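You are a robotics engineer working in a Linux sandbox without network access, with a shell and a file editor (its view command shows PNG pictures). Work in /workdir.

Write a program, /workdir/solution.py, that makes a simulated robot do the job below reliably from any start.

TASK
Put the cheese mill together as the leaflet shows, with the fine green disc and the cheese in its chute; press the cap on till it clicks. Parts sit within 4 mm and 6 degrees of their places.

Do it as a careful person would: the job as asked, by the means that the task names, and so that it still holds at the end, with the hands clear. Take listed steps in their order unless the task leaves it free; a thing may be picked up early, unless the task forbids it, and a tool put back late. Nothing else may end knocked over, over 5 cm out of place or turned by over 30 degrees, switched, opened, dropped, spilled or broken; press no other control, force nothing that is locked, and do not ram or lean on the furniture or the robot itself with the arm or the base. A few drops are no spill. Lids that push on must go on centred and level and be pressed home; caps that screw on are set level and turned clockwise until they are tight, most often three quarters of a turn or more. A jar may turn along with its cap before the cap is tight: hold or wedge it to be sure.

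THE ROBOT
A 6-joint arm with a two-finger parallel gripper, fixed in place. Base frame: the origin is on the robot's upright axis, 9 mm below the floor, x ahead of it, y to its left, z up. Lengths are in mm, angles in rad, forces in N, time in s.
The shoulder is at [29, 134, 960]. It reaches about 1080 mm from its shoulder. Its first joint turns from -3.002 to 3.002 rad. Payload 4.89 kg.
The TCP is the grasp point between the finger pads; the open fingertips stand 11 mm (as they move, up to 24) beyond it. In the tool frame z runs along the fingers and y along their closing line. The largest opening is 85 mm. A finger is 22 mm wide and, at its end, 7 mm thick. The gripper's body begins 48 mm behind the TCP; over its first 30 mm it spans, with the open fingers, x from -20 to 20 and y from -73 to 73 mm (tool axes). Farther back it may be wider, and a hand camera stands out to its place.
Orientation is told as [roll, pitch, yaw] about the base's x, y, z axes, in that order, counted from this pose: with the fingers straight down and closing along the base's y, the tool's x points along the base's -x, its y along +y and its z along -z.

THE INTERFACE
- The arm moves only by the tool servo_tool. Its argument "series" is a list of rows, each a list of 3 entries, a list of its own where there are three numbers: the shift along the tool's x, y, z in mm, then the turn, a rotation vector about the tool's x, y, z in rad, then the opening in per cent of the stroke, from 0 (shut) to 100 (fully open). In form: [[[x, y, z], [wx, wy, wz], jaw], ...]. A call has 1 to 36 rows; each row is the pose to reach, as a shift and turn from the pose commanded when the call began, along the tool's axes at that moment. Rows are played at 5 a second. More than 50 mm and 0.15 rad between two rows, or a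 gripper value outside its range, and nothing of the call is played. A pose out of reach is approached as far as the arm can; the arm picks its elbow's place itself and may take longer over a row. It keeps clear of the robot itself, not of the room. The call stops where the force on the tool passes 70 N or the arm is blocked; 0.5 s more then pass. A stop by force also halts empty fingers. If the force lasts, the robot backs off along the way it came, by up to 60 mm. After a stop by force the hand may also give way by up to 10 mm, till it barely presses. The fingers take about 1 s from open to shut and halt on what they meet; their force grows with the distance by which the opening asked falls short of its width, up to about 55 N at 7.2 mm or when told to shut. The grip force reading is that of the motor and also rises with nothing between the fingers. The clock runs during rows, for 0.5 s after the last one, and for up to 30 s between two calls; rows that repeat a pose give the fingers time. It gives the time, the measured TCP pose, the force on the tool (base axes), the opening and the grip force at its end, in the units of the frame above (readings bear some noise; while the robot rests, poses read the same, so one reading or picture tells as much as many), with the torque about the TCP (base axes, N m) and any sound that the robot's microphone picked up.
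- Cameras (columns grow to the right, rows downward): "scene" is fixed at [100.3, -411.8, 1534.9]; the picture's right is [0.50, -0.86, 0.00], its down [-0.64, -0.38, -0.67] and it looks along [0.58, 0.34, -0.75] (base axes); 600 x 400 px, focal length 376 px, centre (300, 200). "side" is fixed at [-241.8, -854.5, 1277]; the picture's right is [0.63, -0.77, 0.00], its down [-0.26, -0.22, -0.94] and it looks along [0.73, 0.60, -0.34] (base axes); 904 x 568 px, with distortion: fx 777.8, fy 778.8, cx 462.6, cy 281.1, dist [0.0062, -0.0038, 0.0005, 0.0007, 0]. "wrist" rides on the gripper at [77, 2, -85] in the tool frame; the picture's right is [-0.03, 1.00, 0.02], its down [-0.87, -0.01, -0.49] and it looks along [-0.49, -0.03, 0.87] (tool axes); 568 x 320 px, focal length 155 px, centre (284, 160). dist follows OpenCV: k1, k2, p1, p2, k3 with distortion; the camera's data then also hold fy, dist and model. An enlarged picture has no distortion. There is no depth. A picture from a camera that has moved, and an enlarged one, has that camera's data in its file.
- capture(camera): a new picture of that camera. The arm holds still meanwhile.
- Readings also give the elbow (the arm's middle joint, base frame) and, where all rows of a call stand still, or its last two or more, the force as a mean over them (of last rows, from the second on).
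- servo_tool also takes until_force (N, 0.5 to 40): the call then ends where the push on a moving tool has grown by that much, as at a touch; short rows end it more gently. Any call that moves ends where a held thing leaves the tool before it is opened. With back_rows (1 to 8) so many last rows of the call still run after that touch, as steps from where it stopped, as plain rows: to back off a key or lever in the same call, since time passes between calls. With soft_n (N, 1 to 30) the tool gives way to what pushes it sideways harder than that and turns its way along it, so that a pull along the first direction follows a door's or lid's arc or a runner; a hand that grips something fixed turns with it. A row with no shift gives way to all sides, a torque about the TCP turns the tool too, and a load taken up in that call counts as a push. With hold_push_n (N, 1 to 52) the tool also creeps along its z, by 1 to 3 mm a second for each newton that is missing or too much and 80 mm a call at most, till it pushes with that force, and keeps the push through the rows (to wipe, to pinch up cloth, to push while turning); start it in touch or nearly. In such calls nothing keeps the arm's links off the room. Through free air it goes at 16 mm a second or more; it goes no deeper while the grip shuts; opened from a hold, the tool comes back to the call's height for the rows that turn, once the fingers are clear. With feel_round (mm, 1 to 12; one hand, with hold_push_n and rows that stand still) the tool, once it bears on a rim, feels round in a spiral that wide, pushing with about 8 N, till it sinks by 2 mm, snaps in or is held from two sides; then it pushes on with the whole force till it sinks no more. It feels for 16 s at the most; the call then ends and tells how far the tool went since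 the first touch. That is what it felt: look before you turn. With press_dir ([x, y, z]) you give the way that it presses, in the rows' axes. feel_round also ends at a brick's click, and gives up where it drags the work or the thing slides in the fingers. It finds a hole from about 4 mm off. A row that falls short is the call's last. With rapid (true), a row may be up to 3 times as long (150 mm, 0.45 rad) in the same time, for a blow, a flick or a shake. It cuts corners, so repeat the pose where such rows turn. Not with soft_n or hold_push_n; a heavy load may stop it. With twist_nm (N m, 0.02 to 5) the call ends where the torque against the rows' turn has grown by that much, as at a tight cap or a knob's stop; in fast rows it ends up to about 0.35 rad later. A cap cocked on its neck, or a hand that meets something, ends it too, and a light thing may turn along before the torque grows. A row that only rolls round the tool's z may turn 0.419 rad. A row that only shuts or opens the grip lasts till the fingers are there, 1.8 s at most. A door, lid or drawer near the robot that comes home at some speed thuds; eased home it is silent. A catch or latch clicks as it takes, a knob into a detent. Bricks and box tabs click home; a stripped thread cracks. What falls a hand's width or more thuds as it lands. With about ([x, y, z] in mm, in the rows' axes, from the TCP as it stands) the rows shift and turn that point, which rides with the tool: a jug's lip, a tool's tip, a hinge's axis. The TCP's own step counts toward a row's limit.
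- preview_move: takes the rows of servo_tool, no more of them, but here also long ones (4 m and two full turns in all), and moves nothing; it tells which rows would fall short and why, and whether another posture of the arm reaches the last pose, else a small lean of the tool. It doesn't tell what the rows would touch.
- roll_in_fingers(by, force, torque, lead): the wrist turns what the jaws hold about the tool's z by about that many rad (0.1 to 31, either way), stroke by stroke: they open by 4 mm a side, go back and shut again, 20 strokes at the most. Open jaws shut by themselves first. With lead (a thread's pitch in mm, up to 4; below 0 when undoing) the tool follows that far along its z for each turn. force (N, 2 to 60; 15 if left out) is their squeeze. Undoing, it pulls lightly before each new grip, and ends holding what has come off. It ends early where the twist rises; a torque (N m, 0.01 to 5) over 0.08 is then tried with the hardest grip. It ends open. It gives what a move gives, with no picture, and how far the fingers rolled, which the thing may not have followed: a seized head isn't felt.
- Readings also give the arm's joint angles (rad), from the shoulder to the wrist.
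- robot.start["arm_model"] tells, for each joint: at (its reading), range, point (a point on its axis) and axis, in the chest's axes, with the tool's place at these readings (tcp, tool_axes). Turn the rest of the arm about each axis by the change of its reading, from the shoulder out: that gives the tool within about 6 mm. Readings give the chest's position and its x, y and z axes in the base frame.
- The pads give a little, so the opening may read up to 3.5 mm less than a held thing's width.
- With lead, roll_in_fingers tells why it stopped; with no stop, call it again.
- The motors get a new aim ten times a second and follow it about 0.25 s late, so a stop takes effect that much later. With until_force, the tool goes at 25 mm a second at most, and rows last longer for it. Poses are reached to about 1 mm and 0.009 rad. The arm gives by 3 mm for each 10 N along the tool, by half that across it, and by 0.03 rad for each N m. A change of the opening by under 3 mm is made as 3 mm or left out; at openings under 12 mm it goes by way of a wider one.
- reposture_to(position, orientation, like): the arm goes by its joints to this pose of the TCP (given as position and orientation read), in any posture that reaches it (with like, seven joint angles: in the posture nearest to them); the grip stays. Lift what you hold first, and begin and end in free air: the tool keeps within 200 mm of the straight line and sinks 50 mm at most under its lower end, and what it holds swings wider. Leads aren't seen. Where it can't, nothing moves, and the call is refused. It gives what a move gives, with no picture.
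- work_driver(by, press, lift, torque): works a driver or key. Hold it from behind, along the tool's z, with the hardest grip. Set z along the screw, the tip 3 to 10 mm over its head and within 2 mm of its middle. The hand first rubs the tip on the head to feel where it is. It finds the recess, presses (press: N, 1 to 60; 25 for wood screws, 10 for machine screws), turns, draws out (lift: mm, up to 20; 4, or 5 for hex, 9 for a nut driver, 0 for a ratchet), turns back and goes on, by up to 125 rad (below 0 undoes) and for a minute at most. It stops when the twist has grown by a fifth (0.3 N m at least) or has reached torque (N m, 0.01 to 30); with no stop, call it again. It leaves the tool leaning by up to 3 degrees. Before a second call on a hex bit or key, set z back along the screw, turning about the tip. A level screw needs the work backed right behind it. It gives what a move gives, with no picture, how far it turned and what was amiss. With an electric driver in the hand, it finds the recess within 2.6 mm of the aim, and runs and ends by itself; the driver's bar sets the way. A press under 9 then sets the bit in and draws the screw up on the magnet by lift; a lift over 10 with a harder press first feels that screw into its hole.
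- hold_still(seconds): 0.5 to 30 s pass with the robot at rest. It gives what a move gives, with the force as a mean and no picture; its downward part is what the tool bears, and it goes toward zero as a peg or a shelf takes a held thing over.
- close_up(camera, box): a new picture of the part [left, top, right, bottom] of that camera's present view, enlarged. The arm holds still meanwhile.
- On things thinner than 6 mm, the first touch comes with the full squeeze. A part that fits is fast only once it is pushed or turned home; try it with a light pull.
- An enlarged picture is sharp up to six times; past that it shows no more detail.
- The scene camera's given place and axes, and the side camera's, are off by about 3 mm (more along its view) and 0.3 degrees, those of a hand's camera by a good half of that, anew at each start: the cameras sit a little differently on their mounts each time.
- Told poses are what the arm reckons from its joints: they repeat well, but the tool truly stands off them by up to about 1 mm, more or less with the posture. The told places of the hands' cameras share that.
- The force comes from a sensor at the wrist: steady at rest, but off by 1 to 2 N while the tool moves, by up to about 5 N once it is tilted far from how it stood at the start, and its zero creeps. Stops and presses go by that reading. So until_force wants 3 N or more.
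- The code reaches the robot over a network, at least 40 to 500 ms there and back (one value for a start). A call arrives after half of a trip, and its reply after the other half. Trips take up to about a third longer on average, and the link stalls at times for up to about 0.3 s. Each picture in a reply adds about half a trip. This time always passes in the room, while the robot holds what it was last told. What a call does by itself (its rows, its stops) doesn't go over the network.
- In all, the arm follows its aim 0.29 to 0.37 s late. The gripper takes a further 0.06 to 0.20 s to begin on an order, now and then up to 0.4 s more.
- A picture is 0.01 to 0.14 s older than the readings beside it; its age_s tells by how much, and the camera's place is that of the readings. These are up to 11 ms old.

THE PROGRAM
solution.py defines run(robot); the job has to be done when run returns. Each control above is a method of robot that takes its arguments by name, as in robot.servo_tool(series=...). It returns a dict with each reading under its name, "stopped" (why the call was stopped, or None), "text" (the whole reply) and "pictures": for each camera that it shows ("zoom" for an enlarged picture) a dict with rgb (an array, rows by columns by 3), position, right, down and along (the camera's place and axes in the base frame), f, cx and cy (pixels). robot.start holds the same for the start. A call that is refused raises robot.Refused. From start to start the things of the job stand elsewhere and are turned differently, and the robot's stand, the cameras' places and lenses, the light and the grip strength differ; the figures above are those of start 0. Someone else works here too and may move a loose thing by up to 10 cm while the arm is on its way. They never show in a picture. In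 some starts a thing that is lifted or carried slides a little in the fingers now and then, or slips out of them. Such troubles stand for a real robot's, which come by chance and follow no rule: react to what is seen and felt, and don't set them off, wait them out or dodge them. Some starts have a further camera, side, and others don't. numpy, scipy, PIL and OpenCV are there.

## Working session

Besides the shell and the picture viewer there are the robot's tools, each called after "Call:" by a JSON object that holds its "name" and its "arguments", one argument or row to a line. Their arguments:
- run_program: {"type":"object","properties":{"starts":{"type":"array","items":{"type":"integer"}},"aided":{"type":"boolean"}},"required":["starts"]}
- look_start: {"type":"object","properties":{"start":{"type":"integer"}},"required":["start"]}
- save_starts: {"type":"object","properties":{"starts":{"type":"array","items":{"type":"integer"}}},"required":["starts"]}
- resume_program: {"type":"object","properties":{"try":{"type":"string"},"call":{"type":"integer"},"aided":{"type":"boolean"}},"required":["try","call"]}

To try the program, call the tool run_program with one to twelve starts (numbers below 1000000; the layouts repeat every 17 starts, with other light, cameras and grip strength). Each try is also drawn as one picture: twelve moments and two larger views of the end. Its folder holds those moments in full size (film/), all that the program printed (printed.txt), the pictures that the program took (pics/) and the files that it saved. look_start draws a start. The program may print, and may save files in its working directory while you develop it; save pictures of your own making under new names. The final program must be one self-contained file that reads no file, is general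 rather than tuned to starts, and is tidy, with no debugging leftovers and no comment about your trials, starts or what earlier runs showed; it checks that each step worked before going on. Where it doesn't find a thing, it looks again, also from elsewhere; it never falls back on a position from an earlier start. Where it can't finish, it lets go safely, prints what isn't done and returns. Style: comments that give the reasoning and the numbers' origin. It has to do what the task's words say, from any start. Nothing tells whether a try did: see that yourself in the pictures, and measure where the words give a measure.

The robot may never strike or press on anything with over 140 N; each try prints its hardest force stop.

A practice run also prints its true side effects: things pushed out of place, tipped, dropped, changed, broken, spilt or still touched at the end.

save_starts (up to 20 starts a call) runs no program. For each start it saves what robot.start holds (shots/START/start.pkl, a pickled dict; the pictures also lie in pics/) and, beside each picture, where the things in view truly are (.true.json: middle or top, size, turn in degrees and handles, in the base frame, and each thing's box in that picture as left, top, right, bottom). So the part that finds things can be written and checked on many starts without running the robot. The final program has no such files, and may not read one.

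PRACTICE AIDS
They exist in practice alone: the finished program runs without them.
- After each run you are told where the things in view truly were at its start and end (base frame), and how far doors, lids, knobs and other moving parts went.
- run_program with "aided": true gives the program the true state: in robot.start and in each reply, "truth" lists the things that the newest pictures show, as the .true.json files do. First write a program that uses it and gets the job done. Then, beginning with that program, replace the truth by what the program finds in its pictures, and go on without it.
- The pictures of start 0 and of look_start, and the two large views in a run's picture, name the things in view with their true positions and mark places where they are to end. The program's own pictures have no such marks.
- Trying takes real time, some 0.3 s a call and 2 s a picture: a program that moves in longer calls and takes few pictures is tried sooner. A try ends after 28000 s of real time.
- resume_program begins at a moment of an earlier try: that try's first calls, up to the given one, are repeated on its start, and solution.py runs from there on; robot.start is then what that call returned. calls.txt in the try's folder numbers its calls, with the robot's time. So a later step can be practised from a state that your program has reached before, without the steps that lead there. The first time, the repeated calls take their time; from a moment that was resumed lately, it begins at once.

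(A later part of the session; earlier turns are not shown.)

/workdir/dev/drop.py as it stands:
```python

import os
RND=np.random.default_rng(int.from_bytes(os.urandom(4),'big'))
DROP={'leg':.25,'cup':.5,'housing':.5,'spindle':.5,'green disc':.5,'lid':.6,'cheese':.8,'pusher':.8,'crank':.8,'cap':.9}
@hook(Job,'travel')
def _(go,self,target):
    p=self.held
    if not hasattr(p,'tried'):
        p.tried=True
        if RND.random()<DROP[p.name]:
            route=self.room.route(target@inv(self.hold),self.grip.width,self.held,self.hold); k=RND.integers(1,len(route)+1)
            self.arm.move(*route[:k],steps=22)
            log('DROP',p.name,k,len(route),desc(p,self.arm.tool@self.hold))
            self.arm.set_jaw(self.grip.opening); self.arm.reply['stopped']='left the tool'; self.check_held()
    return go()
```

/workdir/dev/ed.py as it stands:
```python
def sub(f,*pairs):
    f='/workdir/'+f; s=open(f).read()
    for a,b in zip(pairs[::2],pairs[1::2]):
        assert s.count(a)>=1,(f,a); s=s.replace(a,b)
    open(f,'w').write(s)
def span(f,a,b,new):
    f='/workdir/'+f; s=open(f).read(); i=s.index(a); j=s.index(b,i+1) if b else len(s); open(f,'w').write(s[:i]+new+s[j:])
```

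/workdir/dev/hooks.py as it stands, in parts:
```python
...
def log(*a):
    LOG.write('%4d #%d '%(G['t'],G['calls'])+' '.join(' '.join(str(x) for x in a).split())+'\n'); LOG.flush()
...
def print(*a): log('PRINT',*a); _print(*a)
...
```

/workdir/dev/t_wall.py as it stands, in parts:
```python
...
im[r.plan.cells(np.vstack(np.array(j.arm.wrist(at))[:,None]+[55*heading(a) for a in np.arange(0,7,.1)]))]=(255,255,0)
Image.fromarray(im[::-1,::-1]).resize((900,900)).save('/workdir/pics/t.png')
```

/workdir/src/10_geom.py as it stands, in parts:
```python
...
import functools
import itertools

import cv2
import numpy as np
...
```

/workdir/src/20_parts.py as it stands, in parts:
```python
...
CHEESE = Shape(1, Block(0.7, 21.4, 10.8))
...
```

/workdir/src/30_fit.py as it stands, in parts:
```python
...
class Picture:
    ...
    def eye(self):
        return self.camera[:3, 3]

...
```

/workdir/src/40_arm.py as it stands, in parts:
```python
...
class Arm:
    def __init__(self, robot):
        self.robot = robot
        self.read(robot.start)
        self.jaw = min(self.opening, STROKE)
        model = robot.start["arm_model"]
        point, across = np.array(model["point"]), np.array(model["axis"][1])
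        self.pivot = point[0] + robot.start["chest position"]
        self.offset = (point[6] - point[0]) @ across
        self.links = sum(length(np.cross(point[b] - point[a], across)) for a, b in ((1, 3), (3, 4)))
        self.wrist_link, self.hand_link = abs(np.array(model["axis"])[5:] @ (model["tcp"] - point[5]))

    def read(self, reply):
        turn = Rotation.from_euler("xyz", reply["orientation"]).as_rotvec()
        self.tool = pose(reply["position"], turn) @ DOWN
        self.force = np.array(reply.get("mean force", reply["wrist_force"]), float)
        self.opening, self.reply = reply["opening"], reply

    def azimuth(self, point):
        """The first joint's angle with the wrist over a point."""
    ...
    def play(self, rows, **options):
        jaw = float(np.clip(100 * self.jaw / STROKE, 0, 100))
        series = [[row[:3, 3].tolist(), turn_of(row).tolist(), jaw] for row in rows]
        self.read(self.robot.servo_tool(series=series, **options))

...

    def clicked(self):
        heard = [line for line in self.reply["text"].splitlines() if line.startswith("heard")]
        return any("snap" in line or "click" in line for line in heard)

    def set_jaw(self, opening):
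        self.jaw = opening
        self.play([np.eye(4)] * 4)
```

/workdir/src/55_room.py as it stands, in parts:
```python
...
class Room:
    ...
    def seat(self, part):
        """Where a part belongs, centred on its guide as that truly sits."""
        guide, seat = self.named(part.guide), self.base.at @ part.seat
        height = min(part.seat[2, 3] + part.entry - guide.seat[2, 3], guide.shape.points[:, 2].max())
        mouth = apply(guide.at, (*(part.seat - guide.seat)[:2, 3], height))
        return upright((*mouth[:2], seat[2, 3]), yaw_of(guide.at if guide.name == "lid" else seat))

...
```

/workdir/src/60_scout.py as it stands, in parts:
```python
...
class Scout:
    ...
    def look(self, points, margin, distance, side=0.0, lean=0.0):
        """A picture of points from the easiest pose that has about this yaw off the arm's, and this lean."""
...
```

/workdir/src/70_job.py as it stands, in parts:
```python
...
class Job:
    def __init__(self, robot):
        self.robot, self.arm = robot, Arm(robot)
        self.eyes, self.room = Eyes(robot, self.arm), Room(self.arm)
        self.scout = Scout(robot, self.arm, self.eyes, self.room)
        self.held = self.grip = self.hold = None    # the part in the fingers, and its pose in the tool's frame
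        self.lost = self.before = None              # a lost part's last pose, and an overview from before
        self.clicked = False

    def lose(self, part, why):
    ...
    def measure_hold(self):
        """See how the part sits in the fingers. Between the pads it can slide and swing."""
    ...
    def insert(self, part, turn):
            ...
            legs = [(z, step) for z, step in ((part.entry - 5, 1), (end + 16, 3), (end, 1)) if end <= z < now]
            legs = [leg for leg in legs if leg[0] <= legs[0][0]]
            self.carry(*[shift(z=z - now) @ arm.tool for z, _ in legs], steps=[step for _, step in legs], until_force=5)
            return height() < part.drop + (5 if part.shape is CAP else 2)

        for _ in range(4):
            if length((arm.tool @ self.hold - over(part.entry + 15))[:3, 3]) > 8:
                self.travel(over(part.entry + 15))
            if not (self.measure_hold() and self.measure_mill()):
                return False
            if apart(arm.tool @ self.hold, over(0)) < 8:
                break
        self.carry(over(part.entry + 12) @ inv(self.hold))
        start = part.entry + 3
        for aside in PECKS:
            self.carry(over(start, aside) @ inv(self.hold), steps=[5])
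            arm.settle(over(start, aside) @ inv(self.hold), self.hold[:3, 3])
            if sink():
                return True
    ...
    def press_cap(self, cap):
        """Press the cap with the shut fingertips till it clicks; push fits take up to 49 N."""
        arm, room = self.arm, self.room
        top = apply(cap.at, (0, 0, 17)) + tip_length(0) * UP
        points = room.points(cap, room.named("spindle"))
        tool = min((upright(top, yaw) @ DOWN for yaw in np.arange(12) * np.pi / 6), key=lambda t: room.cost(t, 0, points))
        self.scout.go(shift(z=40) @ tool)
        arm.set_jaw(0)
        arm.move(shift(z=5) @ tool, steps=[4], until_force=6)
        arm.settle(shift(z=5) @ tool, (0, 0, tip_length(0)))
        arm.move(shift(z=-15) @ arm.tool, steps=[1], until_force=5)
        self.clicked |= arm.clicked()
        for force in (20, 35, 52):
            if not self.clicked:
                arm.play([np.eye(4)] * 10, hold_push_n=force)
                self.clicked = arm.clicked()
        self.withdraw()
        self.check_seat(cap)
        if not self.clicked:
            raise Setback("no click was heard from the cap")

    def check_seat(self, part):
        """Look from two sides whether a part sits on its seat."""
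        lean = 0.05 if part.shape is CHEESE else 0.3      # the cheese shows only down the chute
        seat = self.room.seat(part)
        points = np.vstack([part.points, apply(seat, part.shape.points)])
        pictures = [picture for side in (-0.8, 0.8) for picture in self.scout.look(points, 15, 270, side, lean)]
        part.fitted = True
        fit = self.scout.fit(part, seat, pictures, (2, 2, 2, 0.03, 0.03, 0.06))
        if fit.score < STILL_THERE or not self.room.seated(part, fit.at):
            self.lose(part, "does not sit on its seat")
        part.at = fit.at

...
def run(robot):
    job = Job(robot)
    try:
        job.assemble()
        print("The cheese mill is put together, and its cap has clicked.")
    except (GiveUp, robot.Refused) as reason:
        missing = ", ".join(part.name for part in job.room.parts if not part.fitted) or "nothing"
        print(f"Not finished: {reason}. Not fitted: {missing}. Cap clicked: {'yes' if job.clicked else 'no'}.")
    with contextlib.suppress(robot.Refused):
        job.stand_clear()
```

```bash
cd /workdir; cat > dev/check.py <<'E'
"""judge a pasted 'truly at the end' is not available offline; summarise logs instead"""
import sys,re
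for d in sys.argv[1:]:
    L=open(d+'/log.txt').read().split('\n'); out=[]; n=0; name=None
    for l in L:
        w=l.split()
        if ' PLAN ' in l: name=w[3][:4]; out.append([name,0,0])
        elif ' stop sink' in l and float(re.search(r'\[(.*?)\]',l)[1].split()[2])>5: out[-1][1]+=1
        elif ' stop insert' in l: out[-1][2]+=1
    print(d[5:],' '.join('%s:%d'%(a,b) for a,b,c in out if b),'| finds',sum(' FIND ' in l for l in L),'reviewfits',sum('fit review' in l for l in L),'follow',sum('stop follow' in l for l in L))
E
python3 dev/check.py runs/018_*; sed -n '/FOUND cap/,$p' runs/018_start33/log.txt | head -18 | cut -c1-170; echo; grep -h -B3 "snap" runs/018_start{18,34,24,41}/log.txt | cut -c1-150; echo; sed -n '/PLAN cup/,/PLAN hous/p' runs/018_start18/log.txt | cut -c1-190; echo; for s in 41 43; do sed -n '/PLAN cheese/,/PLAN push/p' runs/018_start$s/log.txt | tail -n +6 | cut -c1-170; done
```

```text
018_start18  | finds 1 reviewfits 1 follow 0
018_start21  | finds 0 reviewfits 1 follow 0
018_start24  | finds 0 reviewfits 2 follow 0
018_start33 leg:1 | finds 1 reviewfits 1 follow 0
018_start34  | finds 0 reviewfits 2 follow 0
018_start36  | finds 0 reviewfits 5 follow 0
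018_start41  | finds 1 reviewfits 3 follow 0
018_start43 leg:1 | finds 1 reviewfits 1 follow 0
1218 #551 FOUND cap mid [ 357. -341.8 741.3] tilt 0 yaw -18 TRUTH [([357.0, -342.0, 742.0], 0, -92.0)]
1218 #551 PLAN cap seat mid [ 357. -341.8 741.3] tilt 0 yaw 117 grip [ 0. 0. 29.7] w 22 lean 0 0 cost 1.7 0.0 lee 40 cpu 2
1229 #553 fit pick cap 0.85 132 [-0.5 -0.1 -0.6] [-0.1 0.1 0.2] v085
1232 #555 fit pick cap 0.75 132 [-0.1 -0.3 -0. ] [-0.1 -0. 0.3] v086
1246 #563 hold True [-0.6 0.2 0.3] [ 0.1 -0.3 0. ] 21.6 26.6 [0.76, 0.78, 0.78] v087
1254 #565 hold True [-0.1 0.1 0.1] [-0. -0.2 -0. ] 21.6 26.8 [0.69, 0.68, 0.65] v088
1254 #566 mill True [-0.4 0.4 0.1] [ 0. 0. -0.1] 0.78
1269 #573 stop sink [0.4 0.9 0.3] [ 0.1 -0.3 -89.7] [ 0.8 -0.2 -2.1] 21.6 row 19: the force on the tool changed by as heard: snap
1283 #579 fit check_seat cap 0.87 266 [ 0.9 -1.3 1. ] [0.7 0. 0. ] v089
1295 #583 stop press_cap [ 639.8 -137.4 973.6] [ 0.4 -0.3 0. ] 0.0 row 9: the force on the tool changed by as m
1298 #584 stop press_cap 20 [ 640.3 -137.9 973.2] [-0.6 0.6 18.2] 0.0
1301 #585 stop press_cap 35 [ 640.5 -138.4 973.2] [-1.4 1.2 33.7] 0.0
1304 #586 stop press_cap 52 [ 641.2 -138.8 973. ] [-2.2 1.5 50. ] 0.0
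1316 #591 fit check_seat cap 0.86 266 [ 1.3 -0.4 1.2] [ 0.6 -0. -0. ] v090
1316 #591 PRINT Setback: no click was heard from the cap.
1358 #611 stop press_cap [ 640. -138.3 973.6] [0.6 0.2 0.1] 0.0 row 10: the force on the tool changed by as
1361 #612 stop press_cap 20 [ 640.3 -138.7 973.3] [-0.3 0.7 18.1] 0.0
1364 #613 stop press_cap 35 [ 640.7 -138.7 973.2] [-0.8 1. 33.4] 0.0

1244 #536 stop sink [-0.7 0.9 1.3] [ -0. 0.3 105.1] [-0.3 -0.1 1. ] 21.6 row 18: the force on the tool changed by as
1259 #542 fit check_seat cap 0.87 266 [ 0.1 -0.1 1.4] [0.1 0.5 0. ] v087
1271 #546 stop press_cap [ 624.5 -304.4 984.1] [-0.1 0.1 1. ] 0.0 row 10: the force on the tool changed by as
1274 #547 stop press_cap 20 [ 625. -304.2 982.7] [-1. 0.5 17.1] 0.0 heard: snap
--
1066 #534 stop sink [-0.1 0.6 0.9] [ 0.2 -0.1 -89.7] [-0.1 -0.4 1. ] 21.7 row 19: the force on the tool changed by as
1079 #540 fit check_seat cap 0.90 267 [ 0.2 -0.7 1.8] [ 0.6 -0.3 -0. ] v083
1091 #544 stop press_cap [ 681.5 -119. 990.6] [-0.2 0. 1.9] 0.0 row 10: the force on the tool changed by as
1094 #545 stop press_cap 20 [ 681.8 -118.9 989.4] [-0.4 0.3 17.1] 0.0 heard: snap
--
1141 #524 fit check_seat cap 0.87 266 [ 0.4 -0.8 2.3] [ 0.4 -0.6 -0. ] v084
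1153 #528 stop press_cap [ 483.5 -344. 979.1] [ 0.1 -0.2 0.4] 0.0 row 10: the force on the tool changed by as
1156 #529 stop press_cap 20 [ 483.5 -344.7 978.8] [ 0.4 0.6 18. ] 0.0
1159 #530 stop press_cap 35 [ 484. -344.6 977.5] [-0.7 0.9 32.9] 0.0 heard: snap
--
1146 #564 stop sink [-0.2 1. 0.4] [ 0.2 0.3 -89.9] [-0.1 -0.2 0.8] 21.6 row 20: the force on the tool changed by as
1159 #570 fit check_seat cap 0.86 266 [-0. -0.3 1.2] [ 0.5 -0.4 -0. ] v098
1176 #578 stop press_cap [ 485.3 -344.3 979.5] [-0.2 0.1 0.6] 0.0 row 10: the force on the tool changed by as
1178 #579 stop press_cap 20 [ 485.8 -344.8 977.9] [-0.6 1.4 17.7] 0.0 heard: snap

 434 #190 PLAN cup seat mid [ 387.8 -238. 767.6] tilt 0 yaw 120 grip [ 0. 46.9 55.3] w 4 lean 9 9 cost 0.8 0.2 lee 40 cpu 0
 440 #192 fit pick cup 0.88 214 [0.4 0.5 0.1] [ 0.1 -0.3 0. ] v038
 443 #194 fit pick cup 0.89 198 [ 0. -0.1 0.2] [ 0. -0. 0.] v039
 452 #197 stop pick [ 139.7 -203. 12.4] [ 0.1 0.1 -100.2] [ 0. 0.5 -0.7] 0.0 row 8: the held thing left the tool; the com
 460 #200 PRINT Setback: the cup is not in the fingers.
 484 #212 FIND cup
 484 #212 changes 54@[ 69. -505. 763.] 398@[ 145. -490. 769.] 83@[ 137. -618. 769.] 52@[ 228. -606. 769.] 99@[ 306. -783. 767.] 2710@[ 391. -234. 769.] 21@[ 556. -312. 823.] 37@[ 645. -232. 
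 505 #219 hunt [ 391. -234. 769.] 2710 -> 0.83 657 mid [ 392.8 -235.4 767.7] tilt 1 yaw 141 rests True rate 0.81 chg 0.70 3 v040
 531 #226 hunt [ 393. -235. 747.] 343 -> 0.79 661 mid [ 392.8 -235.2 767.6] tilt 0 yaw -12 rests True rate 0.78 chg 0.70 3 v041
 531 #228 FOUND cup mid [ 392.8 -235.2 767.6] tilt 0 yaw -12 TRUTH [([392.0, -235.0, 767.0], 0, -132.0)]
 531 #228 PLAN cup seat mid [ 392.8 -235.2 767.6] tilt 0 yaw -42 grip [ 0. 46.9 55.3] w 4 lean 9 9 cost 0.8 0.2 lee 40 cpu 0
 541 #230 fit pick cup 0.86 214 [0. 0.1 0.1] [-0.2 0.1 -0.1] v043
 544 #232 fit pick cup 0.88 199 [-0.1 0.1 0.2] [-0.1 0. -0. ] v044
 554 #237 hold True [-0.1 2.1 0.3] [-0. -0.2 -0.5] 5.2 76.8 [0.65, 0.83, 0.79] v045
 562 #239 hold True [ 0. 0.1 -0.1] [-0. -0. 0.] 5.2 76.2 [0.88, 0.88, 0.88] v046
 562 #240 mill True [ 0. 0. -0.] [-0. -0. -0.] 0.87
 575 #247 stop sink [0.3 0.1 0.4] [-0.1 -0.4 89.8] [ 0. 0.4 -0.1] 5.2 row 12: the force on the tool changed by as
 589 #253 fit check_seat cup 0.83 478 [ 0.3 -0. 0.1] [ 0.3 0.1 -0. ] v047
 613 #265 PLAN housing seat mid [685.4 -76.8 753.4] tilt 0 yaw -165 grip [47.1 26.1 29. ] w 5 lean 0 0 cost 0.8 0.1 lee 40 cpu 0

 855 #425 mill True [-0. 0.3 0.3] [-0. 0. 0.] 0.84
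 880 #438 fit check_seat cheese 0.65 178 [ 0. 0. -4.8] [-0.5 -1.6 -0.7] v080
 880 #438 PRINT Setback: the cheese does not sit on its seat.
 901 #450 FIND cheese
 901 #450 changes 252@[ -41. -465. 746.] 34@[ 48. -423. 747.] 286@[ 219. -509. 747.] 198@[ 443. -375. 801.] 410@[ 475. -303. 851.] 99@[ 531. -318. 806.]
 920 #457 hunt [ 462. -320. 901.] 343 -> 0.90 212 mid [ 462. -318.7 871.9] tilt 5 yaw -51 rests True rate 0.54 chg 0.45 3 v081
 944 #464 hunt [ 462. -318. 868.] 343 -> 0.85 200 mid [ 462.1 -319.3 871.3] tilt 3 yaw 130 rests True rate 0.52 chg 0.41 3 v082
 944 #466 FOUND cheese mid [ 462.1 -319.3 871.3] tilt 3 yaw 130 TRUTH [([462.0, -320.0, 871.0], 0, 40.0)]
 971 #479 PLAN pusher seat mid [ 398.7 -208.7 755.1] tilt 0 yaw -67 grip [ 0. 0. 47.1] w 30 lean 0 0 cost 1.2 0.0 lee 40 cpu 0
 784 #397 mill True [0.1 0.3 0.4] [-0. -0. 0.] 0.77
 808 #410 fit check_seat cheese 0.79 169 [-0.6 0.8 -3.8] [ 2.7 -2.4 -2.1] v067
 808 #410 PRINT Setback: the cheese does not sit on its seat.
 829 #423 FIND cheese
 829 #423 changes 84@[ -53. -938. 747.] 29@[ -14. -772. 747.] 315@[ 373. -703. 748.] 856@[ 584. -506. 827.] 45@[ 896. -316. 765.] 53@[1102. -679. 747.]
 848 #430 hunt [ 602. -504. 901.] 343 -> 0.90 207 mid [ 602.4 -505.1 871.8] tilt 89 yaw 138 rests True rate 0.58 chg 0.39 3 v068
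 870 #437 hunt [ 600. -503. 872.] 343 -> 0.83 207 mid [ 602.3 -504.6 872. ] tilt 92 yaw -127 rests True rate 0.59 chg 0.44 3 v069
 870 #439 FOUND cheese mid [ 602.3 -504.6 872. ] tilt 3 yaw -129 TRUTH [([602.0, -505.0, 872.0], 0, 50.0)]
 896 #452 PLAN pusher seat mid [ 265.3 -626.3 755.4] tilt 0 yaw 56 grip [ 0. 0. 47.1] w 30 lean 0 0 cost 1.2 0.1 lee 40 cpu 0
```

```bash
cd /workdir; cat > dev/t_leaf.py <<'E'
import cv2,glob,numpy as np,json
from PIL import Image
sift=cv2.SIFT_create(); bf=cv2.BFMatcher()
def feats(f):
    im=cv2.resize(cv2.imread(f),None,fx=2,fy=2,interpolation=cv2.INTER_CUBIC); return (im,*sift.detectAndCompute(cv2.cvtColor(im,cv2.COLOR_BGR2GRAY),None))
ims=[]
for d in sorted(glob.glob('/workdir/runs/018_*')+glob.glob('/workdir/runs/016_start[23]*')+['/workdir/runs/014_start20']):
    im=cv2.imread(sorted(glob.glob(d+'/film/*.png'))[0]); hsv=cv2.cvtColor(im,cv2.COLOR_BGR2HSV)
    g=cv2.cvtColor(im,cv2.COLOR_BGR2GRAY).astype(np.float32); tex=cv2.blur(abs(cv2.Laplacian(g,cv2.CV_32F)),(61,61))*cv2.blur(g,(61,61))**2
    y,x=np.unravel_index(cv2.blur(tex,(81,81)).argmax(),tex.shape); h=int(im.shape[0]*.33)
    c=cv2.getRectSubPix(im,(2*h,2*h),(float(x),float(y))); c=cv2.resize(c,(400,400),interpolation=cv2.INTER_CUBIC); cv2.putText(c,d[-7:],(5,20),0,.6,(0,255,255),2); ims.append(c)
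print(im.shape)
cv2.imwrite('/workdir/pics/t.png',np.vstack([np.hstack(ims[i:i+4]) for i in(0,4,8)]))
E
python3 dev/t_leaf.py
```

```text
(400, 640, 3)
```

View /workdir/pics/t.png

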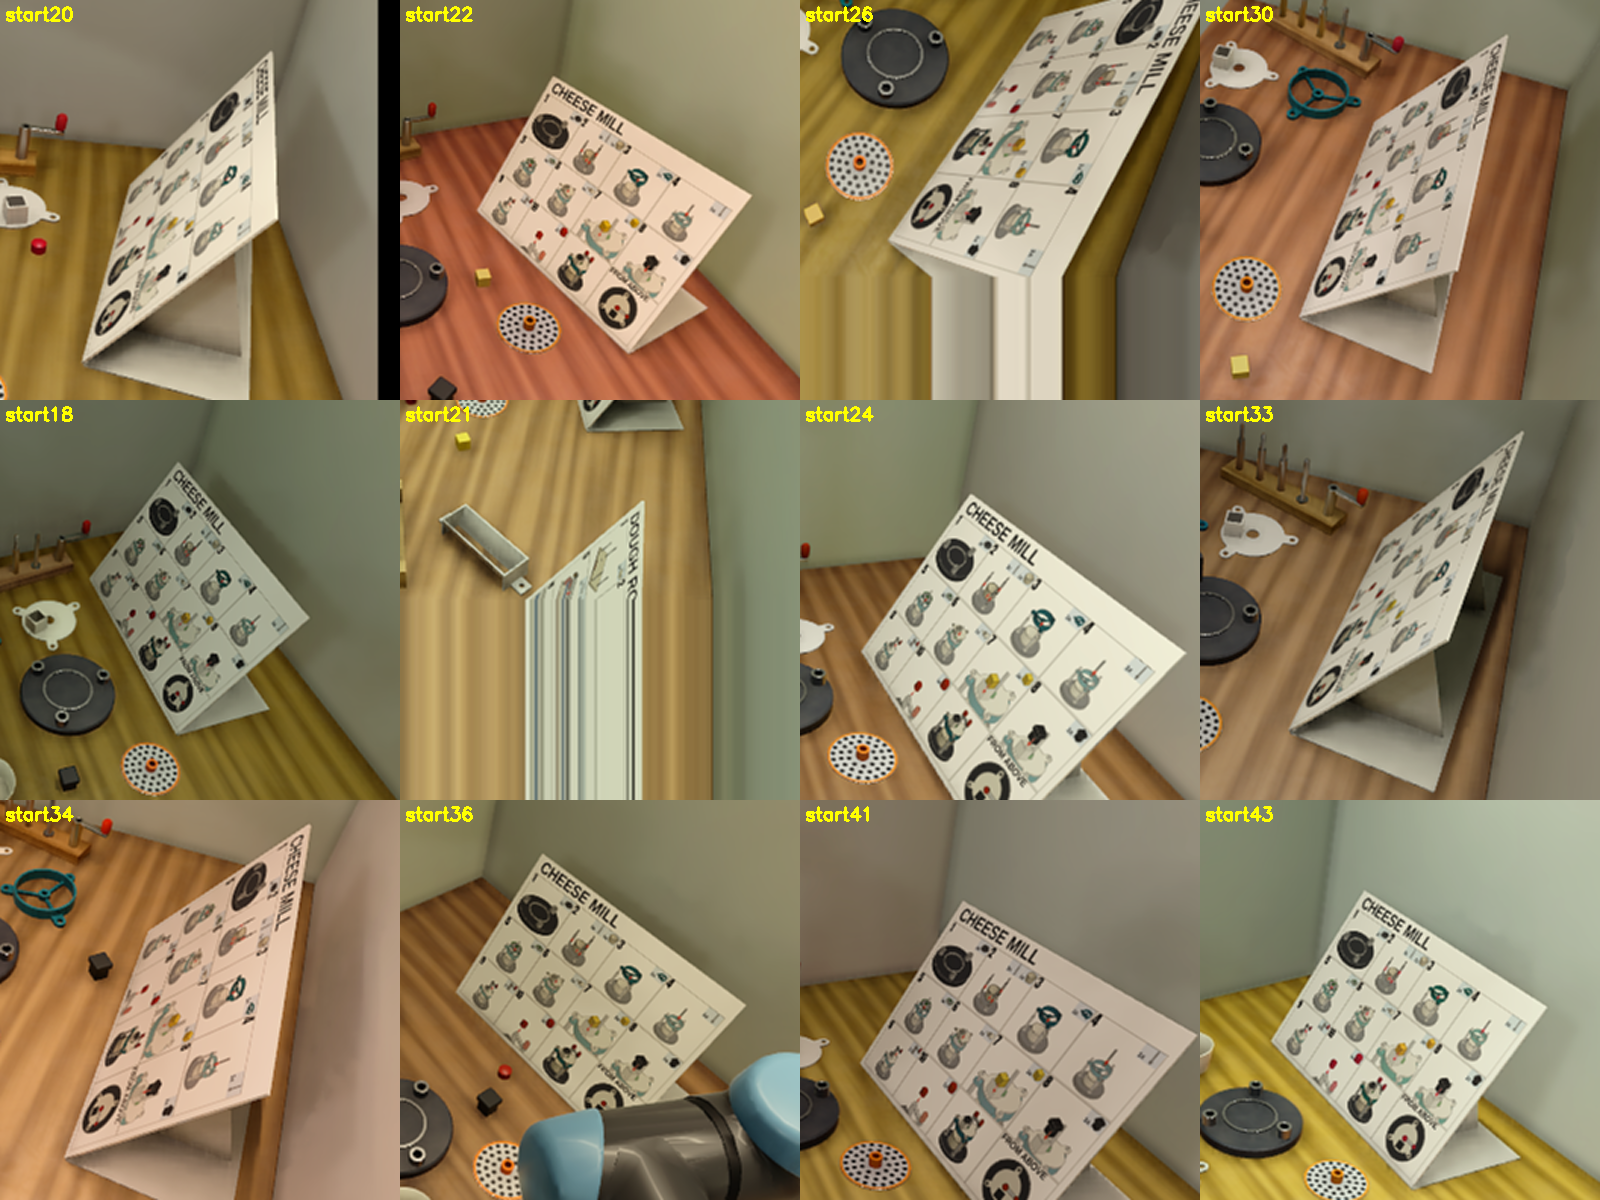

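```bash
cd /workdir; python3 - <<'E'
exec(open('/workdir/dev/ed.py').read())
span('src/40_arm.py','    def clicked(self):','    def set_jaw(','')
sub('src/40_arm.py','''        self.robot = robot
        self.read(robot.start)''','''        self.robot, self.clicked = robot, False
        self.read(robot.start)''',
'''        self.opening, self.reply = reply["opening"], reply
''','''        self.opening, self.reply = reply["opening"], reply
        self.clicked |= bool(re.search(r"^heard:.*(snap|click)", reply["text"], re.MULTILINE))
''')
sub('src/10_geom.py','import itertools\n','import itertools\nimport re\n')
sub('src/70_job.py','        self.clicked = False\n','',
'''        self.clicked |= arm.clicked()
        for force in (20, 35, 52):
            if not self.clicked:
                arm.play([np.eye(4)] * 10, hold_push_n=force)
                self.clicked = arm.clicked()
''','''        for force in (20, 35, 52):
            arm.play([np.eye(4)] * 10, hold_push_n=force)
            if arm.clicked:     # a loose cap has already clicked when it was set on
                break
''','if not self.clicked:','if not arm.clicked:','job.clicked','job.arm.clicked',
'''        self.measure_hold()
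        if not seating:''','''        self.measure_hold()
        self.arm.clicked = False
        if not seating:''',
'''        lean = 0.05 if part.shape is CHEESE else 0.3      # the cheese shows only down the chute
''','',
'''"""Look from two sides whether a part sits on its seat."""''','''"""Look whether a part sits on its seat: from two sides, but steeply enough to see down the chute."""''',
'''[picture for side in (-0.8, 0.8) for picture in self.scout.look(points, 15, 270, side, lean)]''',
'''sum((self.scout.look(points, 15, 270, side, 0.2) for side in (-1.3, 1.3)), [])''')
sub('dev/drop.py',"DROP={'leg':.25,'cup':.5,'housing':.5,'spindle':.5,'green disc':.5,'lid':.6,'cheese':.8,'pusher':.8,'crank':.8,'cap':.9}","DROP={'leg':.2,'cup':.2,'housing':.4,'spindle':.2,'green disc':.2,'lid':.2,'cheese':.3,'pusher':.7,'crank':.8,'cap':.9}")
E
grep -n "clicked" src/*.py; dev/build.sh dev/hooks.py dev/drop.py
```

```text
src/40_arm.py:46:        self.robot, self.clicked = robot, False
src/40_arm.py:61:        self.clicked |= bool(re.search(r"^heard:.*(snap|click)", reply["text"], re.MULTILINE))
src/70_job.py:237:            if arm.clicked:     # a loose cap has already clicked when it was set on
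src/70_job.py:241:        if not arm.clicked:
src/70_job.py:261:        self.arm.clicked = False
src/70_job.py:317:        print("The cheese mill is put together, and its cap has clicked.")
src/70_job.py:320:        print(f"Not finished: {reason}. Not fitted: {missing}. Cap clicked: {'yes' if job.arm.clicked else 'no'}.")
```

Call:
{"name": "run_program", "arguments": {
  "starts": [23,25,27,28,31,32],
  "aided": true
}}

```text
start 23: the program ran to its end; ended at 2711 s after 1181 calls; force stops 0; side effects: none; picture: runs/019_start23/film.png
truly, at the start (base frame, mm): cheese mill base middle [469.0, -322.0, 769.0], turned -158.0 degrees; mill leg middle [671.0, -49.0, 813.0], turned -102.0 degrees; mill leg middle [700.0, -88.0, 813.0], turned -20.0 degrees; mill leg middle [728.0, -126.0, 813.0], turned -50.0 degrees; catch cup middle [314.0, -303.0, 774.0], turned -142.0 degrees; mill housing middle [670.0, -276.0, 761.0], turned -128.0 degrees; mill spindle middle [756.0, -165.0, 810.0], turned -68.0 degrees; fine shredding disc middle [184.0, -339.0, 759.0], turned -160.0 degrees; mill lid middle [580.0, -139.0, 768.0], turned -127.0 degrees; cheese cube middle [366.0, -222.0, 761.0], turned -109.0 degrees; cheese pusher middle [341.0, -394.0, 768.0], turned 123.0 degrees; mill crank middle [806.0, -234.0, 815.0], turned -54.0 degrees; spindle cap middle [316.0, -587.0, 758.0], turned -48.0 degrees; cheese mill leaflet middle [625.0, -550.0, 885.0], turned -143.0 degrees; coarse shredding disc middle [395.0, -509.0, 759.0], turned 169.0 degrees; parts block middle [730.0, -130.0, 776.0], turned -54.0 degrees
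truly, at the end (base frame, mm): cheese mill base middle [469.0, -322.0, 769.0], turned -158.0 degrees; mill leg middle [495.0, -387.0, 829.0], turned -131.0 degrees; mill leg middle [511.0, -266.0, 829.0], turned -27.0 degrees; mill leg middle [400.0, -309.0, 829.0], turned -80.0 degrees; catch cup middle [469.0, -323.0, 794.0], turned -120.0 degrees; mill housing middle [474.0, -334.0, 866.0], turned -158.0 degrees; mill spindle middle [469.0, -322.0, 905.0], turned -97.0 degrees; fine shredding disc middle [470.0, -323.0, 880.0], turned -120.0 degrees; mill lid middle [473.0, -333.0, 895.0], turned -158.0 degrees; cheese cube middle [458.0, -290.0, 884.0], turned -158.0 degrees; cheese pusher middle [457.0, -291.0, 913.0], turned -68.0 degrees; mill crank middle [444.0, -333.0, 932.0], turned -158.0 degrees; spindle cap middle [469.0, -322.0, 958.0], turned -1.0 degrees; cheese mill leaflet middle [625.0, -550.0, 885.0], turned -143.0 degrees; coarse shredding disc middle [395.0, -509.0, 759.0], turned 169.0 degrees
Setback: the housing is not in the fingers.
Setback: the lid would not go on.
Setback: the cheese is not in the fingers.
Setback: the pusher is not in the fingers.
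Setback: the crank is not in the fingers.
Setback: the crank was put down to be taken anew.
Setback: the cap is not in the fingers.
The cheese mill is put together, and its cap has clicked.

start 25: the program crashed; ended at 706 s after 360 calls; force stops 0; side effects: none; picture: runs/019_start25/film.png
truly, at the start (base frame, mm): cheese mill base middle [470.0, -387.0, 767.0], turned -151.0 degrees; mill leg middle [733.0, -194.0, 811.0], turned -128.0 degrees; mill leg middle [752.0, -239.0, 811.0], turned -73.0 degrees; mill leg middle [770.0, -283.0, 811.0], turned -126.0 degrees; catch cup middle [308.0, -395.0, 772.0], turned -149.0 degrees; mill housing middle [709.0, -383.0, 759.0], turned -143.0 degrees; mill spindle middle [789.0, -328.0, 808.0], turned -133.0 degrees; fine shredding disc middle [199.0, -457.0, 757.0], turned -153.0 degrees; mill lid middle [613.0, -251.0, 766.0], turned -162.0 degrees; cheese cube middle [351.0, -731.0, 759.0], turned 45.0 degrees; cheese pusher middle [404.0, -255.0, 766.0], turned -125.0 degrees; mill crank middle [821.0, -406.0, 813.0], turned -68.0 degrees; spindle cap middle [313.0, -312.0, 756.0], turned -77.0 degrees; parts block middle [772.0, -287.0, 774.0], turned -68.0 degrees
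truly, at the end (base frame, mm): cheese mill base middle [470.0, -387.0, 767.0], turned -151.0 degrees; mill leg middle [504.0, -448.0, 827.0], turned -162.0 degrees; mill leg middle [504.0, -326.0, 827.0], turned -81.0 degrees; mill leg middle [400.0, -382.0, 827.0], turned -138.0 degrees; catch cup middle [470.0, -387.0, 792.0], turned -136.0 degrees; mill housing middle [477.0, -397.0, 863.0], turned -151.0 degrees; mill spindle middle [471.0, -387.0, 902.0], turned -158.0 degrees; fine shredding disc middle [219.0, -451.0, 757.0], turned -153.0 degrees; mill lid middle [613.0, -251.0, 766.0], turned -162.0 degrees; cheese cube middle [351.0, -731.0, 759.0], turned 45.0 degrees; cheese pusher middle [404.0, -255.0, 766.0], turned -125.0 degrees; mill crank middle [821.0, -406.0, 812.0], turned -68.0 degrees; spindle cap middle [313.0, -312.0, 756.0], turned -77.0 degrees; drive roller middle [20.0, -525.0, 779.0], turned 116.0 degrees; idler roller middle [55.0, -575.0, 779.0], turned 116.0 degrees; roller rest middle [54.0, -588.0, 766.0], turned -154.0 degrees
^^^^^^^^^^^
  File "solution.py", line 1828, in <lambda>
    def deco(f): setattr(cls,name,lambda self,*a,**k: f(lambda: old(self,*a,**k),self,*a,**k))
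                                                      ~^^^^^^^^^^^^^^^^^^^^^^^^^^^^^^^^^^^^^^
  File "solution.py", line 1890, in _
    G['fits']=[]; r=go(); f,ps=r
                    ~~^^
  File "solution.py", line 1828, in <lambda>
    def deco(f): setattr(cls,name,lambda self,*a,**k: f(lambda: old(self,*a,**k),self,*a,**k))
                                                                ~~~^^^^^^^^^^^^^
  File "solution.py", line 1443, in hunt
    guesses = guesses + search.anyhow(places, [*part.rests, roll(np.pi)],
                        ~~~~~~~~~~~~~^^^^^^^^^^^^^^^^^^^^^^^^^^^^^^^^^^^^
                                      lambda spots: tops[room.plan.cells(spots)])
                                      ^^^^^^^^^^^^^^^^^^^^^^^^^^^^^^^^^^^^^^^^^^^
  File "solution.py", line 1828, in <lambda>
    def deco(f): setattr(cls,name,lambda self,*a,**k: f(lambda: old(self,*a,**k),self,*a,**k))
                                                      ~^^^^^^^^^^^^^^^^^^^^^^^^^^^^^^^^^^^^^^
  File "solution.py", line 1887, in _
    G.setdefault('hunts',[]).append((places,[pack(p) for p in self.pictures])); G['search']=self; t=time.process_time(); r=go(); G['cpu']=time.process_time()-t; return r
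                                                                                                                           ~~^^
  File "solution.py", line 1828, in <lambda>
    def deco(f): setattr(cls,name,lambda self,*a,**k: f(lambda: old(self,*a,**k),self,*a,**k))
                                                                ~~~^^^^^^^^^^^^^
  File "solution.py", line 578, in anyhow
    order = np.argsort(-self.rate(poses_from(turns, spots, core), slack))[:20000]
                        ~~~~~~~~~^^^^^^^^^^^^^^^^^^^^^^^^^^^^^^^^^^^^^^^
  File "solution.py", line 539, in rate
    points = self.shape.aspects(-(places @ turns)[:, 0]) @ turns.transpose(0, 2, 1) + places
             ~~~~~~~~~~~~~~~~~~^^^^^^^^^^^^^^^^^^^^^^^^^
  File "solution.py", line 274, in aspects
    return np.array([self.aspect(sector) for sector in sectors])[index]
                     ~~~~~~~~~~~^^^^^^^^
  File "solution.py", line 267, in aspect
    self.known_aspects[sector] = np.float32([*points[some], *(points + tangents)[some]])
                                              ~~~~~~^^^^^^
IndexError: index 0 is out of bounds for axis 0 with size 0

start 27: the program ran to its end; ended at 2175 s after 758 calls; force stops 0; side effects: cm lid was dropped, not set down; picture: runs/019_start27/film.png
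truly, at the start (base frame, mm): cheese mill base middle [585.0, -119.0, 757.0], turned -131.0 degrees; mill leg middle [684.0, 187.0, 802.0], turned 38.0 degrees; mill leg middle [726.0, 164.0, 802.0], turned 127.0 degrees; mill leg middle [767.0, 140.0, 802.0], turned -95.0 degrees; catch cup middle [441.0, -191.0, 763.0], turned -122.0 degrees; mill housing middle [376.0, -301.0, 749.0], turned -124.0 degrees; mill spindle middle [809.0, 116.0, 798.0], turned 60.0 degrees; fine shredding disc middle [645.0, 85.0, 747.0], turned -146.0 degrees; mill lid middle [775.0, -45.0, 756.0], turned -145.0 degrees; cheese cube middle [618.0, -423.0, 749.0], turned -97.0 degrees; cheese pusher middle [722.0, -182.0, 756.0], turned 138.0 degrees; mill crank middle [883.0, 73.0, 803.0], turned -30.0 degrees; spindle cap middle [515.0, -250.0, 747.0], turned -78.0 degrees
truly, at the end (base frame, mm): cheese mill base middle [585.0, -119.0, 757.0], turned -131.0 degrees; mill leg middle [638.0, -164.0, 818.0], turned 12.0 degrees; mill leg middle [595.0, -50.0, 818.0], turned 102.0 degrees; mill leg middle [518.0, -140.0, 818.0], turned -136.0 degrees; catch cup middle [586.0, -120.0, 783.0], turned -103.0 degrees; mill housing middle [595.0, -127.0, 854.0], turned -131.0 degrees; mill spindle middle [586.0, -120.0, 893.0], turned 34.0 degrees; fine shredding disc middle [586.0, -120.0, 868.0], turned -176.0 degrees; mill lid middle [701.0, -141.0, 753.0], turned -89.0 degrees; cheese cube middle [618.0, -423.0, 749.0], turned -97.0 degrees; cheese pusher middle [711.0, -205.0, 752.0], turned 156.0 degrees; mill crank middle [883.0, 73.0, 803.0], turned -30.0 degrees; spindle cap middle [515.0, -250.0, 747.0], turned -78.0 degrees; idler roller middle [252.0, -479.0, 770.0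], turned 135.0 degrees; drive roller middle [204.0, -443.0, 770.0], turned 135.0 degrees; scraper strip middle [284.0, -520.0, 761.0], turned -135.0 degrees
Setback: the lid is not in the fingers.
Not finished: the lid was not found again. Not fitted: lid, cheese, pusher, crank, cap. Cap clicked: no.

start 28: the program crashed; ended at 1567 s after 631 calls; force stops 0; side effects: cm fine was dropped, not set down; picture: runs/019_start28/film.png
truly, at the start (base frame, mm): cheese mill base middle [625.0, 72.0, 758.0], turned -106.0 degrees; mill leg middle [685.0, 420.0, 803.0], turned -160.0 degrees; mill leg middle [727.0, 397.0, 803.0], turned -107.0 degrees; mill leg middle [770.0, 374.0, 803.0], turned -4.0 degrees; catch cup middle [491.0, 2.0, 763.0], turned -122.0 degrees; mill housing middle [798.0, 224.0, 750.0], turned -31.0 degrees; mill spindle middle [812.0, 352.0, 799.0], turned -66.0 degrees; fine shredding disc middle [426.0, -110.0, 748.0], turned -123.0 degrees; mill lid middle [636.0, 277.0, 757.0], turned -135.0 degrees; cheese cube middle [533.0, -246.0, 750.0], turned -154.0 degrees; cheese pusher middle [514.0, -156.0, 757.0], turned -145.0 degrees; mill crank middle [887.0, 311.0, 804.0], turned -29.0 degrees; spindle cap middle [774.0, -11.0, 748.0], turned -163.0 degrees; coarse shredding disc middle [667.0, -166.0, 748.0], turned -118.0 degrees; cheese mill leaflet middle [850.0, -178.0, 870.0], turned -115.0 degrees; idler roller middle [318.0, -297.0, 774.0], turned 153.0 degrees
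truly, at the end (base frame, mm): cheese mill base middle [625.0, 72.0, 758.0], turned -106.0 degrees; mill leg middle [574.0, 25.0, 819.0], turned 131.0 degrees; mill leg middle [692.0, 53.0, 819.0], turned -109.0 degrees; mill leg middle [605.0, 139.0, 819.0], turned -17.0 degrees; catch cup middle [626.0, 72.0, 783.0], turned -122.0 degrees; mill housing middle [637.0, 68.0, 855.0], turned -106.0 degrees; mill spindle middle [625.0, 72.0, 894.0], turned -84.0 degrees; fine shredding disc middle [466.0, 11.0, 748.0], turned -84.0 degrees; mill lid middle [636.0, 277.0, 757.0], turned -135.0 degrees; cheese cube middle [533.0, -246.0, 750.0], turned -154.0 degrees; cheese pusher middle [514.0, -156.0, 757.0], turned -145.0 degrees; mill crank middle [887.0, 311.0, 804.0], turned -29.0 degrees; spindle cap middle [774.0, -11.0, 748.0], turned -163.0 degrees; cheese mill leaflet middle [850.0, -178.0, 870.0], turned -115.0 degrees; coarse shredding disc middle [667.0, -166.0, 748.0], turned -118.0 degrees
^^^^^^^^^^^
  File "solution.py", line 1828, in <lambda>
    def deco(f): setattr(cls,name,lambda self,*a,**k: f(lambda: old(self,*a,**k),self,*a,**k))
                                                      ~^^^^^^^^^^^^^^^^^^^^^^^^^^^^^^^^^^^^^^
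  File "solution.py", line 1890, in _
    G['fits']=[]; r=go(); f,ps=r
                    ~~^^
  File "solution.py", line 1828, in <lambda>
    def deco(f): setattr(cls,name,lambda self,*a,**k: f(lambda: old(self,*a,**k),self,*a,**k))
                                                                ~~~^^^^^^^^^^^^^
  File "solution.py", line 1443, in hunt
    guesses = guesses + search.anyhow(places, [*part.rests, roll(np.pi)],
                        ~~~~~~~~~~~~~^^^^^^^^^^^^^^^^^^^^^^^^^^^^^^^^^^^^
                                      lambda spots: tops[room.plan.cells(spots)])
                                      ^^^^^^^^^^^^^^^^^^^^^^^^^^^^^^^^^^^^^^^^^^^
  File "solution.py", line 1828, in <lambda>
    def deco(f): setattr(cls,name,lambda self,*a,**k: f(lambda: old(self,*a,**k),self,*a,**k))
                                                      ~^^^^^^^^^^^^^^^^^^^^^^^^^^^^^^^^^^^^^^
  File "solution.py", line 1887, in _
    G.setdefault('hunts',[]).append((places,[pack(p) for p in self.pictures])); G['search']=self; t=time.process_time(); r=go(); G['cpu']=time.process_time()-t; return r
                                                                                                                           ~~^^
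  File "solution.py", line 1828, in <lambda>
    def deco(f): setattr(cls,name,lambda self,*a,**k: f(lambda: old(self,*a,**k),self,*a,**k))
                                                                ~~~^^^^^^^^^^^^^
  File "solution.py", line 578, in anyhow
    order = np.argsort(-self.rate(poses_from(turns, spots, core), slack))[:20000]
                        ~~~~~~~~~^^^^^^^^^^^^^^^^^^^^^^^^^^^^^^^^^^^^^^^
  File "solution.py", line 539, in rate
    points = self.shape.aspects(-(places @ turns)[:, 0]) @ turns.transpose(0, 2, 1) + places
             ~~~~~~~~~~~~~~~~~~^^^^^^^^^^^^^^^^^^^^^^^^^
  File "solution.py", line 274, in aspects
    return np.array([self.aspect(sector) for sector in sectors])[index]
                     ~~~~~~~~~~~^^^^^^^^
  File "solution.py", line 267, in aspect
    self.known_aspects[sector] = np.float32([*points[some], *(points + tangents)[some]])
                                              ~~~~~~^^^^^^
IndexError: index 0 is out of bounds for axis 0 with size 0

start 31: the program ran to its end; ended at 3075 s after 1298 calls; force stops 0; side effects: none; picture: runs/019_start31/film.png
truly, at the start (base frame, mm): cheese mill base middle [550.0, -258.0, 757.0], turned -137.0 degrees; mill leg middle [781.0, -82.0, 802.0], turned 92.0 degrees; mill leg middle [822.0, -107.0, 802.0], turned -119.0 degrees; mill leg middle [863.0, -132.0, 802.0], turned 81.0 degrees; catch cup middle [398.0, -337.0, 762.0], turned -150.0 degrees; mill housing middle [780.0, -243.0, 749.0], turned -155.0 degrees; mill spindle middle [905.0, -157.0, 798.0], turned 109.0 degrees; fine shredding disc middle [296.0, -411.0, 747.0], turned -123.0 degrees; mill lid middle [674.0, -113.0, 756.0], turned -133.0 degrees; cheese cube middle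 [568.0, -397.0, 749.0], turned 115.0 degrees; cheese pusher middle [490.0, -559.0, 756.0], turned 161.0 degrees; mill crank middle [977.0, -201.0, 803.0], turned -31.0 degrees; spindle cap middle [448.0, -426.0, 747.0], turned -41.0 degrees
truly, at the end (base frame, mm): cheese mill base middle [550.0, -258.0, 757.0], turned -137.0 degrees; mill leg middle [598.0, -309.0, 818.0], turned 57.0 degrees; mill leg middle [568.0, -190.0, 818.0], turned -135.0 degrees; mill leg middle [482.0, -272.0, 818.0], turned 52.0 degrees; catch cup middle [551.0, -256.0, 782.0], turned -135.0 degrees; mill housing middle [559.0, -267.0, 854.0], turned -136.0 degrees; mill spindle middle [551.0, -259.0, 893.0], turned 70.0 degrees; fine shredding disc middle [551.0, -259.0, 868.0], turned -96.0 degrees; mill lid middle [559.0, -267.0, 883.0], turned -137.0 degrees; cheese cube middle [531.0, -234.0, 872.0], turned 133.0 degrees; cheese pusher middle [529.0, -235.0, 901.0], turned 134.0 degrees; mill crank middle [531.0, -278.0, 920.0], turned -136.0 degrees; spindle cap middle [551.0, -259.0, 946.0], turned -5.0 degrees
Setback: the leg is not in the fingers.
Setback: the spindle is not in the fingers.
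Setback: the lid is not in the fingers.
Setback: the cheese is not in the fingers.
Setback: the pusher is not in the fingers.
Setback: the pusher is not in the fingers.
Setback: the crank is not in the fingers.
Setback: the crank was put down to be taken anew.
Setback: the crank was put down to be taken anew.
Setback: the crank does not sit on its seat.
Setback: the cap is not in the fingers.
The cheese mill is put together, and its cap has clicked.

start 32: the program crashed; ended at 1068 s after 460 calls; force stops 0; side effects: none; picture: runs/019_start32/film.png
truly, at the start (base frame, mm): cheese mill base middle [607.0, -169.0, 751.0], turned -136.0 degrees; mill leg middle [750.0, 123.0, 796.0], turned -63.0 degrees; mill leg middle [789.0, 94.0, 796.0], turned 172.0 degrees; mill leg middle [827.0, 65.0, 796.0], turned 111.0 degrees; catch cup middle [428.0, -184.0, 756.0], turned -117.0 degrees; mill housing middle [649.0, 89.0, 743.0], turned -36.0 degrees; mill spindle middle [865.0, 36.0, 792.0], turned -147.0 degrees; fine shredding disc middle [343.0, -323.0, 741.0], turned -53.0 degrees; mill lid middle [782.0, -52.0, 750.0], turned 60.0 degrees; cheese cube middle [517.0, -265.0, 743.0], turned 40.0 degrees; cheese pusher middle [556.0, -478.0, 750.0], turned 108.0 degrees; mill crank middle [933.0, -15.0, 797.0], turned -37.0 degrees; spindle cap middle [436.0, -348.0, 741.0], turned -120.0 degrees
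truly, at the end (base frame, mm): 
^^^^^^^^^^^
  File "solution.py", line 1828, in <lambda>
    def deco(f): setattr(cls,name,lambda self,*a,**k: f(lambda: old(self,*a,**k),self,*a,**k))
                                                      ~^^^^^^^^^^^^^^^^^^^^^^^^^^^^^^^^^^^^^^
  File "solution.py", line 1890, in _
    G['fits']=[]; r=go(); f,ps=r
                    ~~^^
  File "solution.py", line 1828, in <lambda>
    def deco(f): setattr(cls,name,lambda self,*a,**k: f(lambda: old(self,*a,**k),self,*a,**k))
                                                                ~~~^^^^^^^^^^^^^
  File "solution.py", line 1443, in hunt
    guesses = guesses + search.anyhow(places, [*part.rests, roll(np.pi)],
                        ~~~~~~~~~~~~~^^^^^^^^^^^^^^^^^^^^^^^^^^^^^^^^^^^^
                                      lambda spots: tops[room.plan.cells(spots)])
                                      ^^^^^^^^^^^^^^^^^^^^^^^^^^^^^^^^^^^^^^^^^^^
  File "solution.py", line 1828, in <lambda>
    def deco(f): setattr(cls,name,lambda self,*a,**k: f(lambda: old(self,*a,**k),self,*a,**k))
                                                      ~^^^^^^^^^^^^^^^^^^^^^^^^^^^^^^^^^^^^^^
  File "solution.py", line 1887, in _
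    G.setdefault('hunts',[]).append((places,[pack(p) for p in self.pictures])); G['search']=self; t=time.process_time(); r=go(); G['cpu']=time.process_time()-t; return r
                                                                                                                           ~~^^
  File "solution.py", line 1828, in <lambda>
    def deco(f): setattr(cls,name,lambda self,*a,**k: f(lambda: old(self,*a,**k),self,*a,**k))
                                                                ~~~^^^^^^^^^^^^^
  File "solution.py", line 578, in anyhow
    order = np.argsort(-self.rate(poses_from(turns, spots, core), slack))[:20000]
                        ~~~~~~~~~^^^^^^^^^^^^^^^^^^^^^^^^^^^^^^^^^^^^^^^
  File "solution.py", line 539, in rate
    points = self.shape.aspects(-(places @ turns)[:, 0]) @ turns.transpose(0, 2, 1) + places
             ~~~~~~~~~~~~~~~~~~^^^^^^^^^^^^^^^^^^^^^^^^^
  File "solution.py", line 274, in aspects
    return np.array([self.aspect(sector) for sector in sectors])[index]
                     ~~~~~~~~~~~^^^^^^^^
  File "solution.py", line 267, in aspect
    self.known_aspects[sector] = np.float32([*points[some], *(points + tangents)[some]])
                                              ~~~~~~^^^^^^
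IndexError: index 0 is out of bounds for axis 0 with size 0
```

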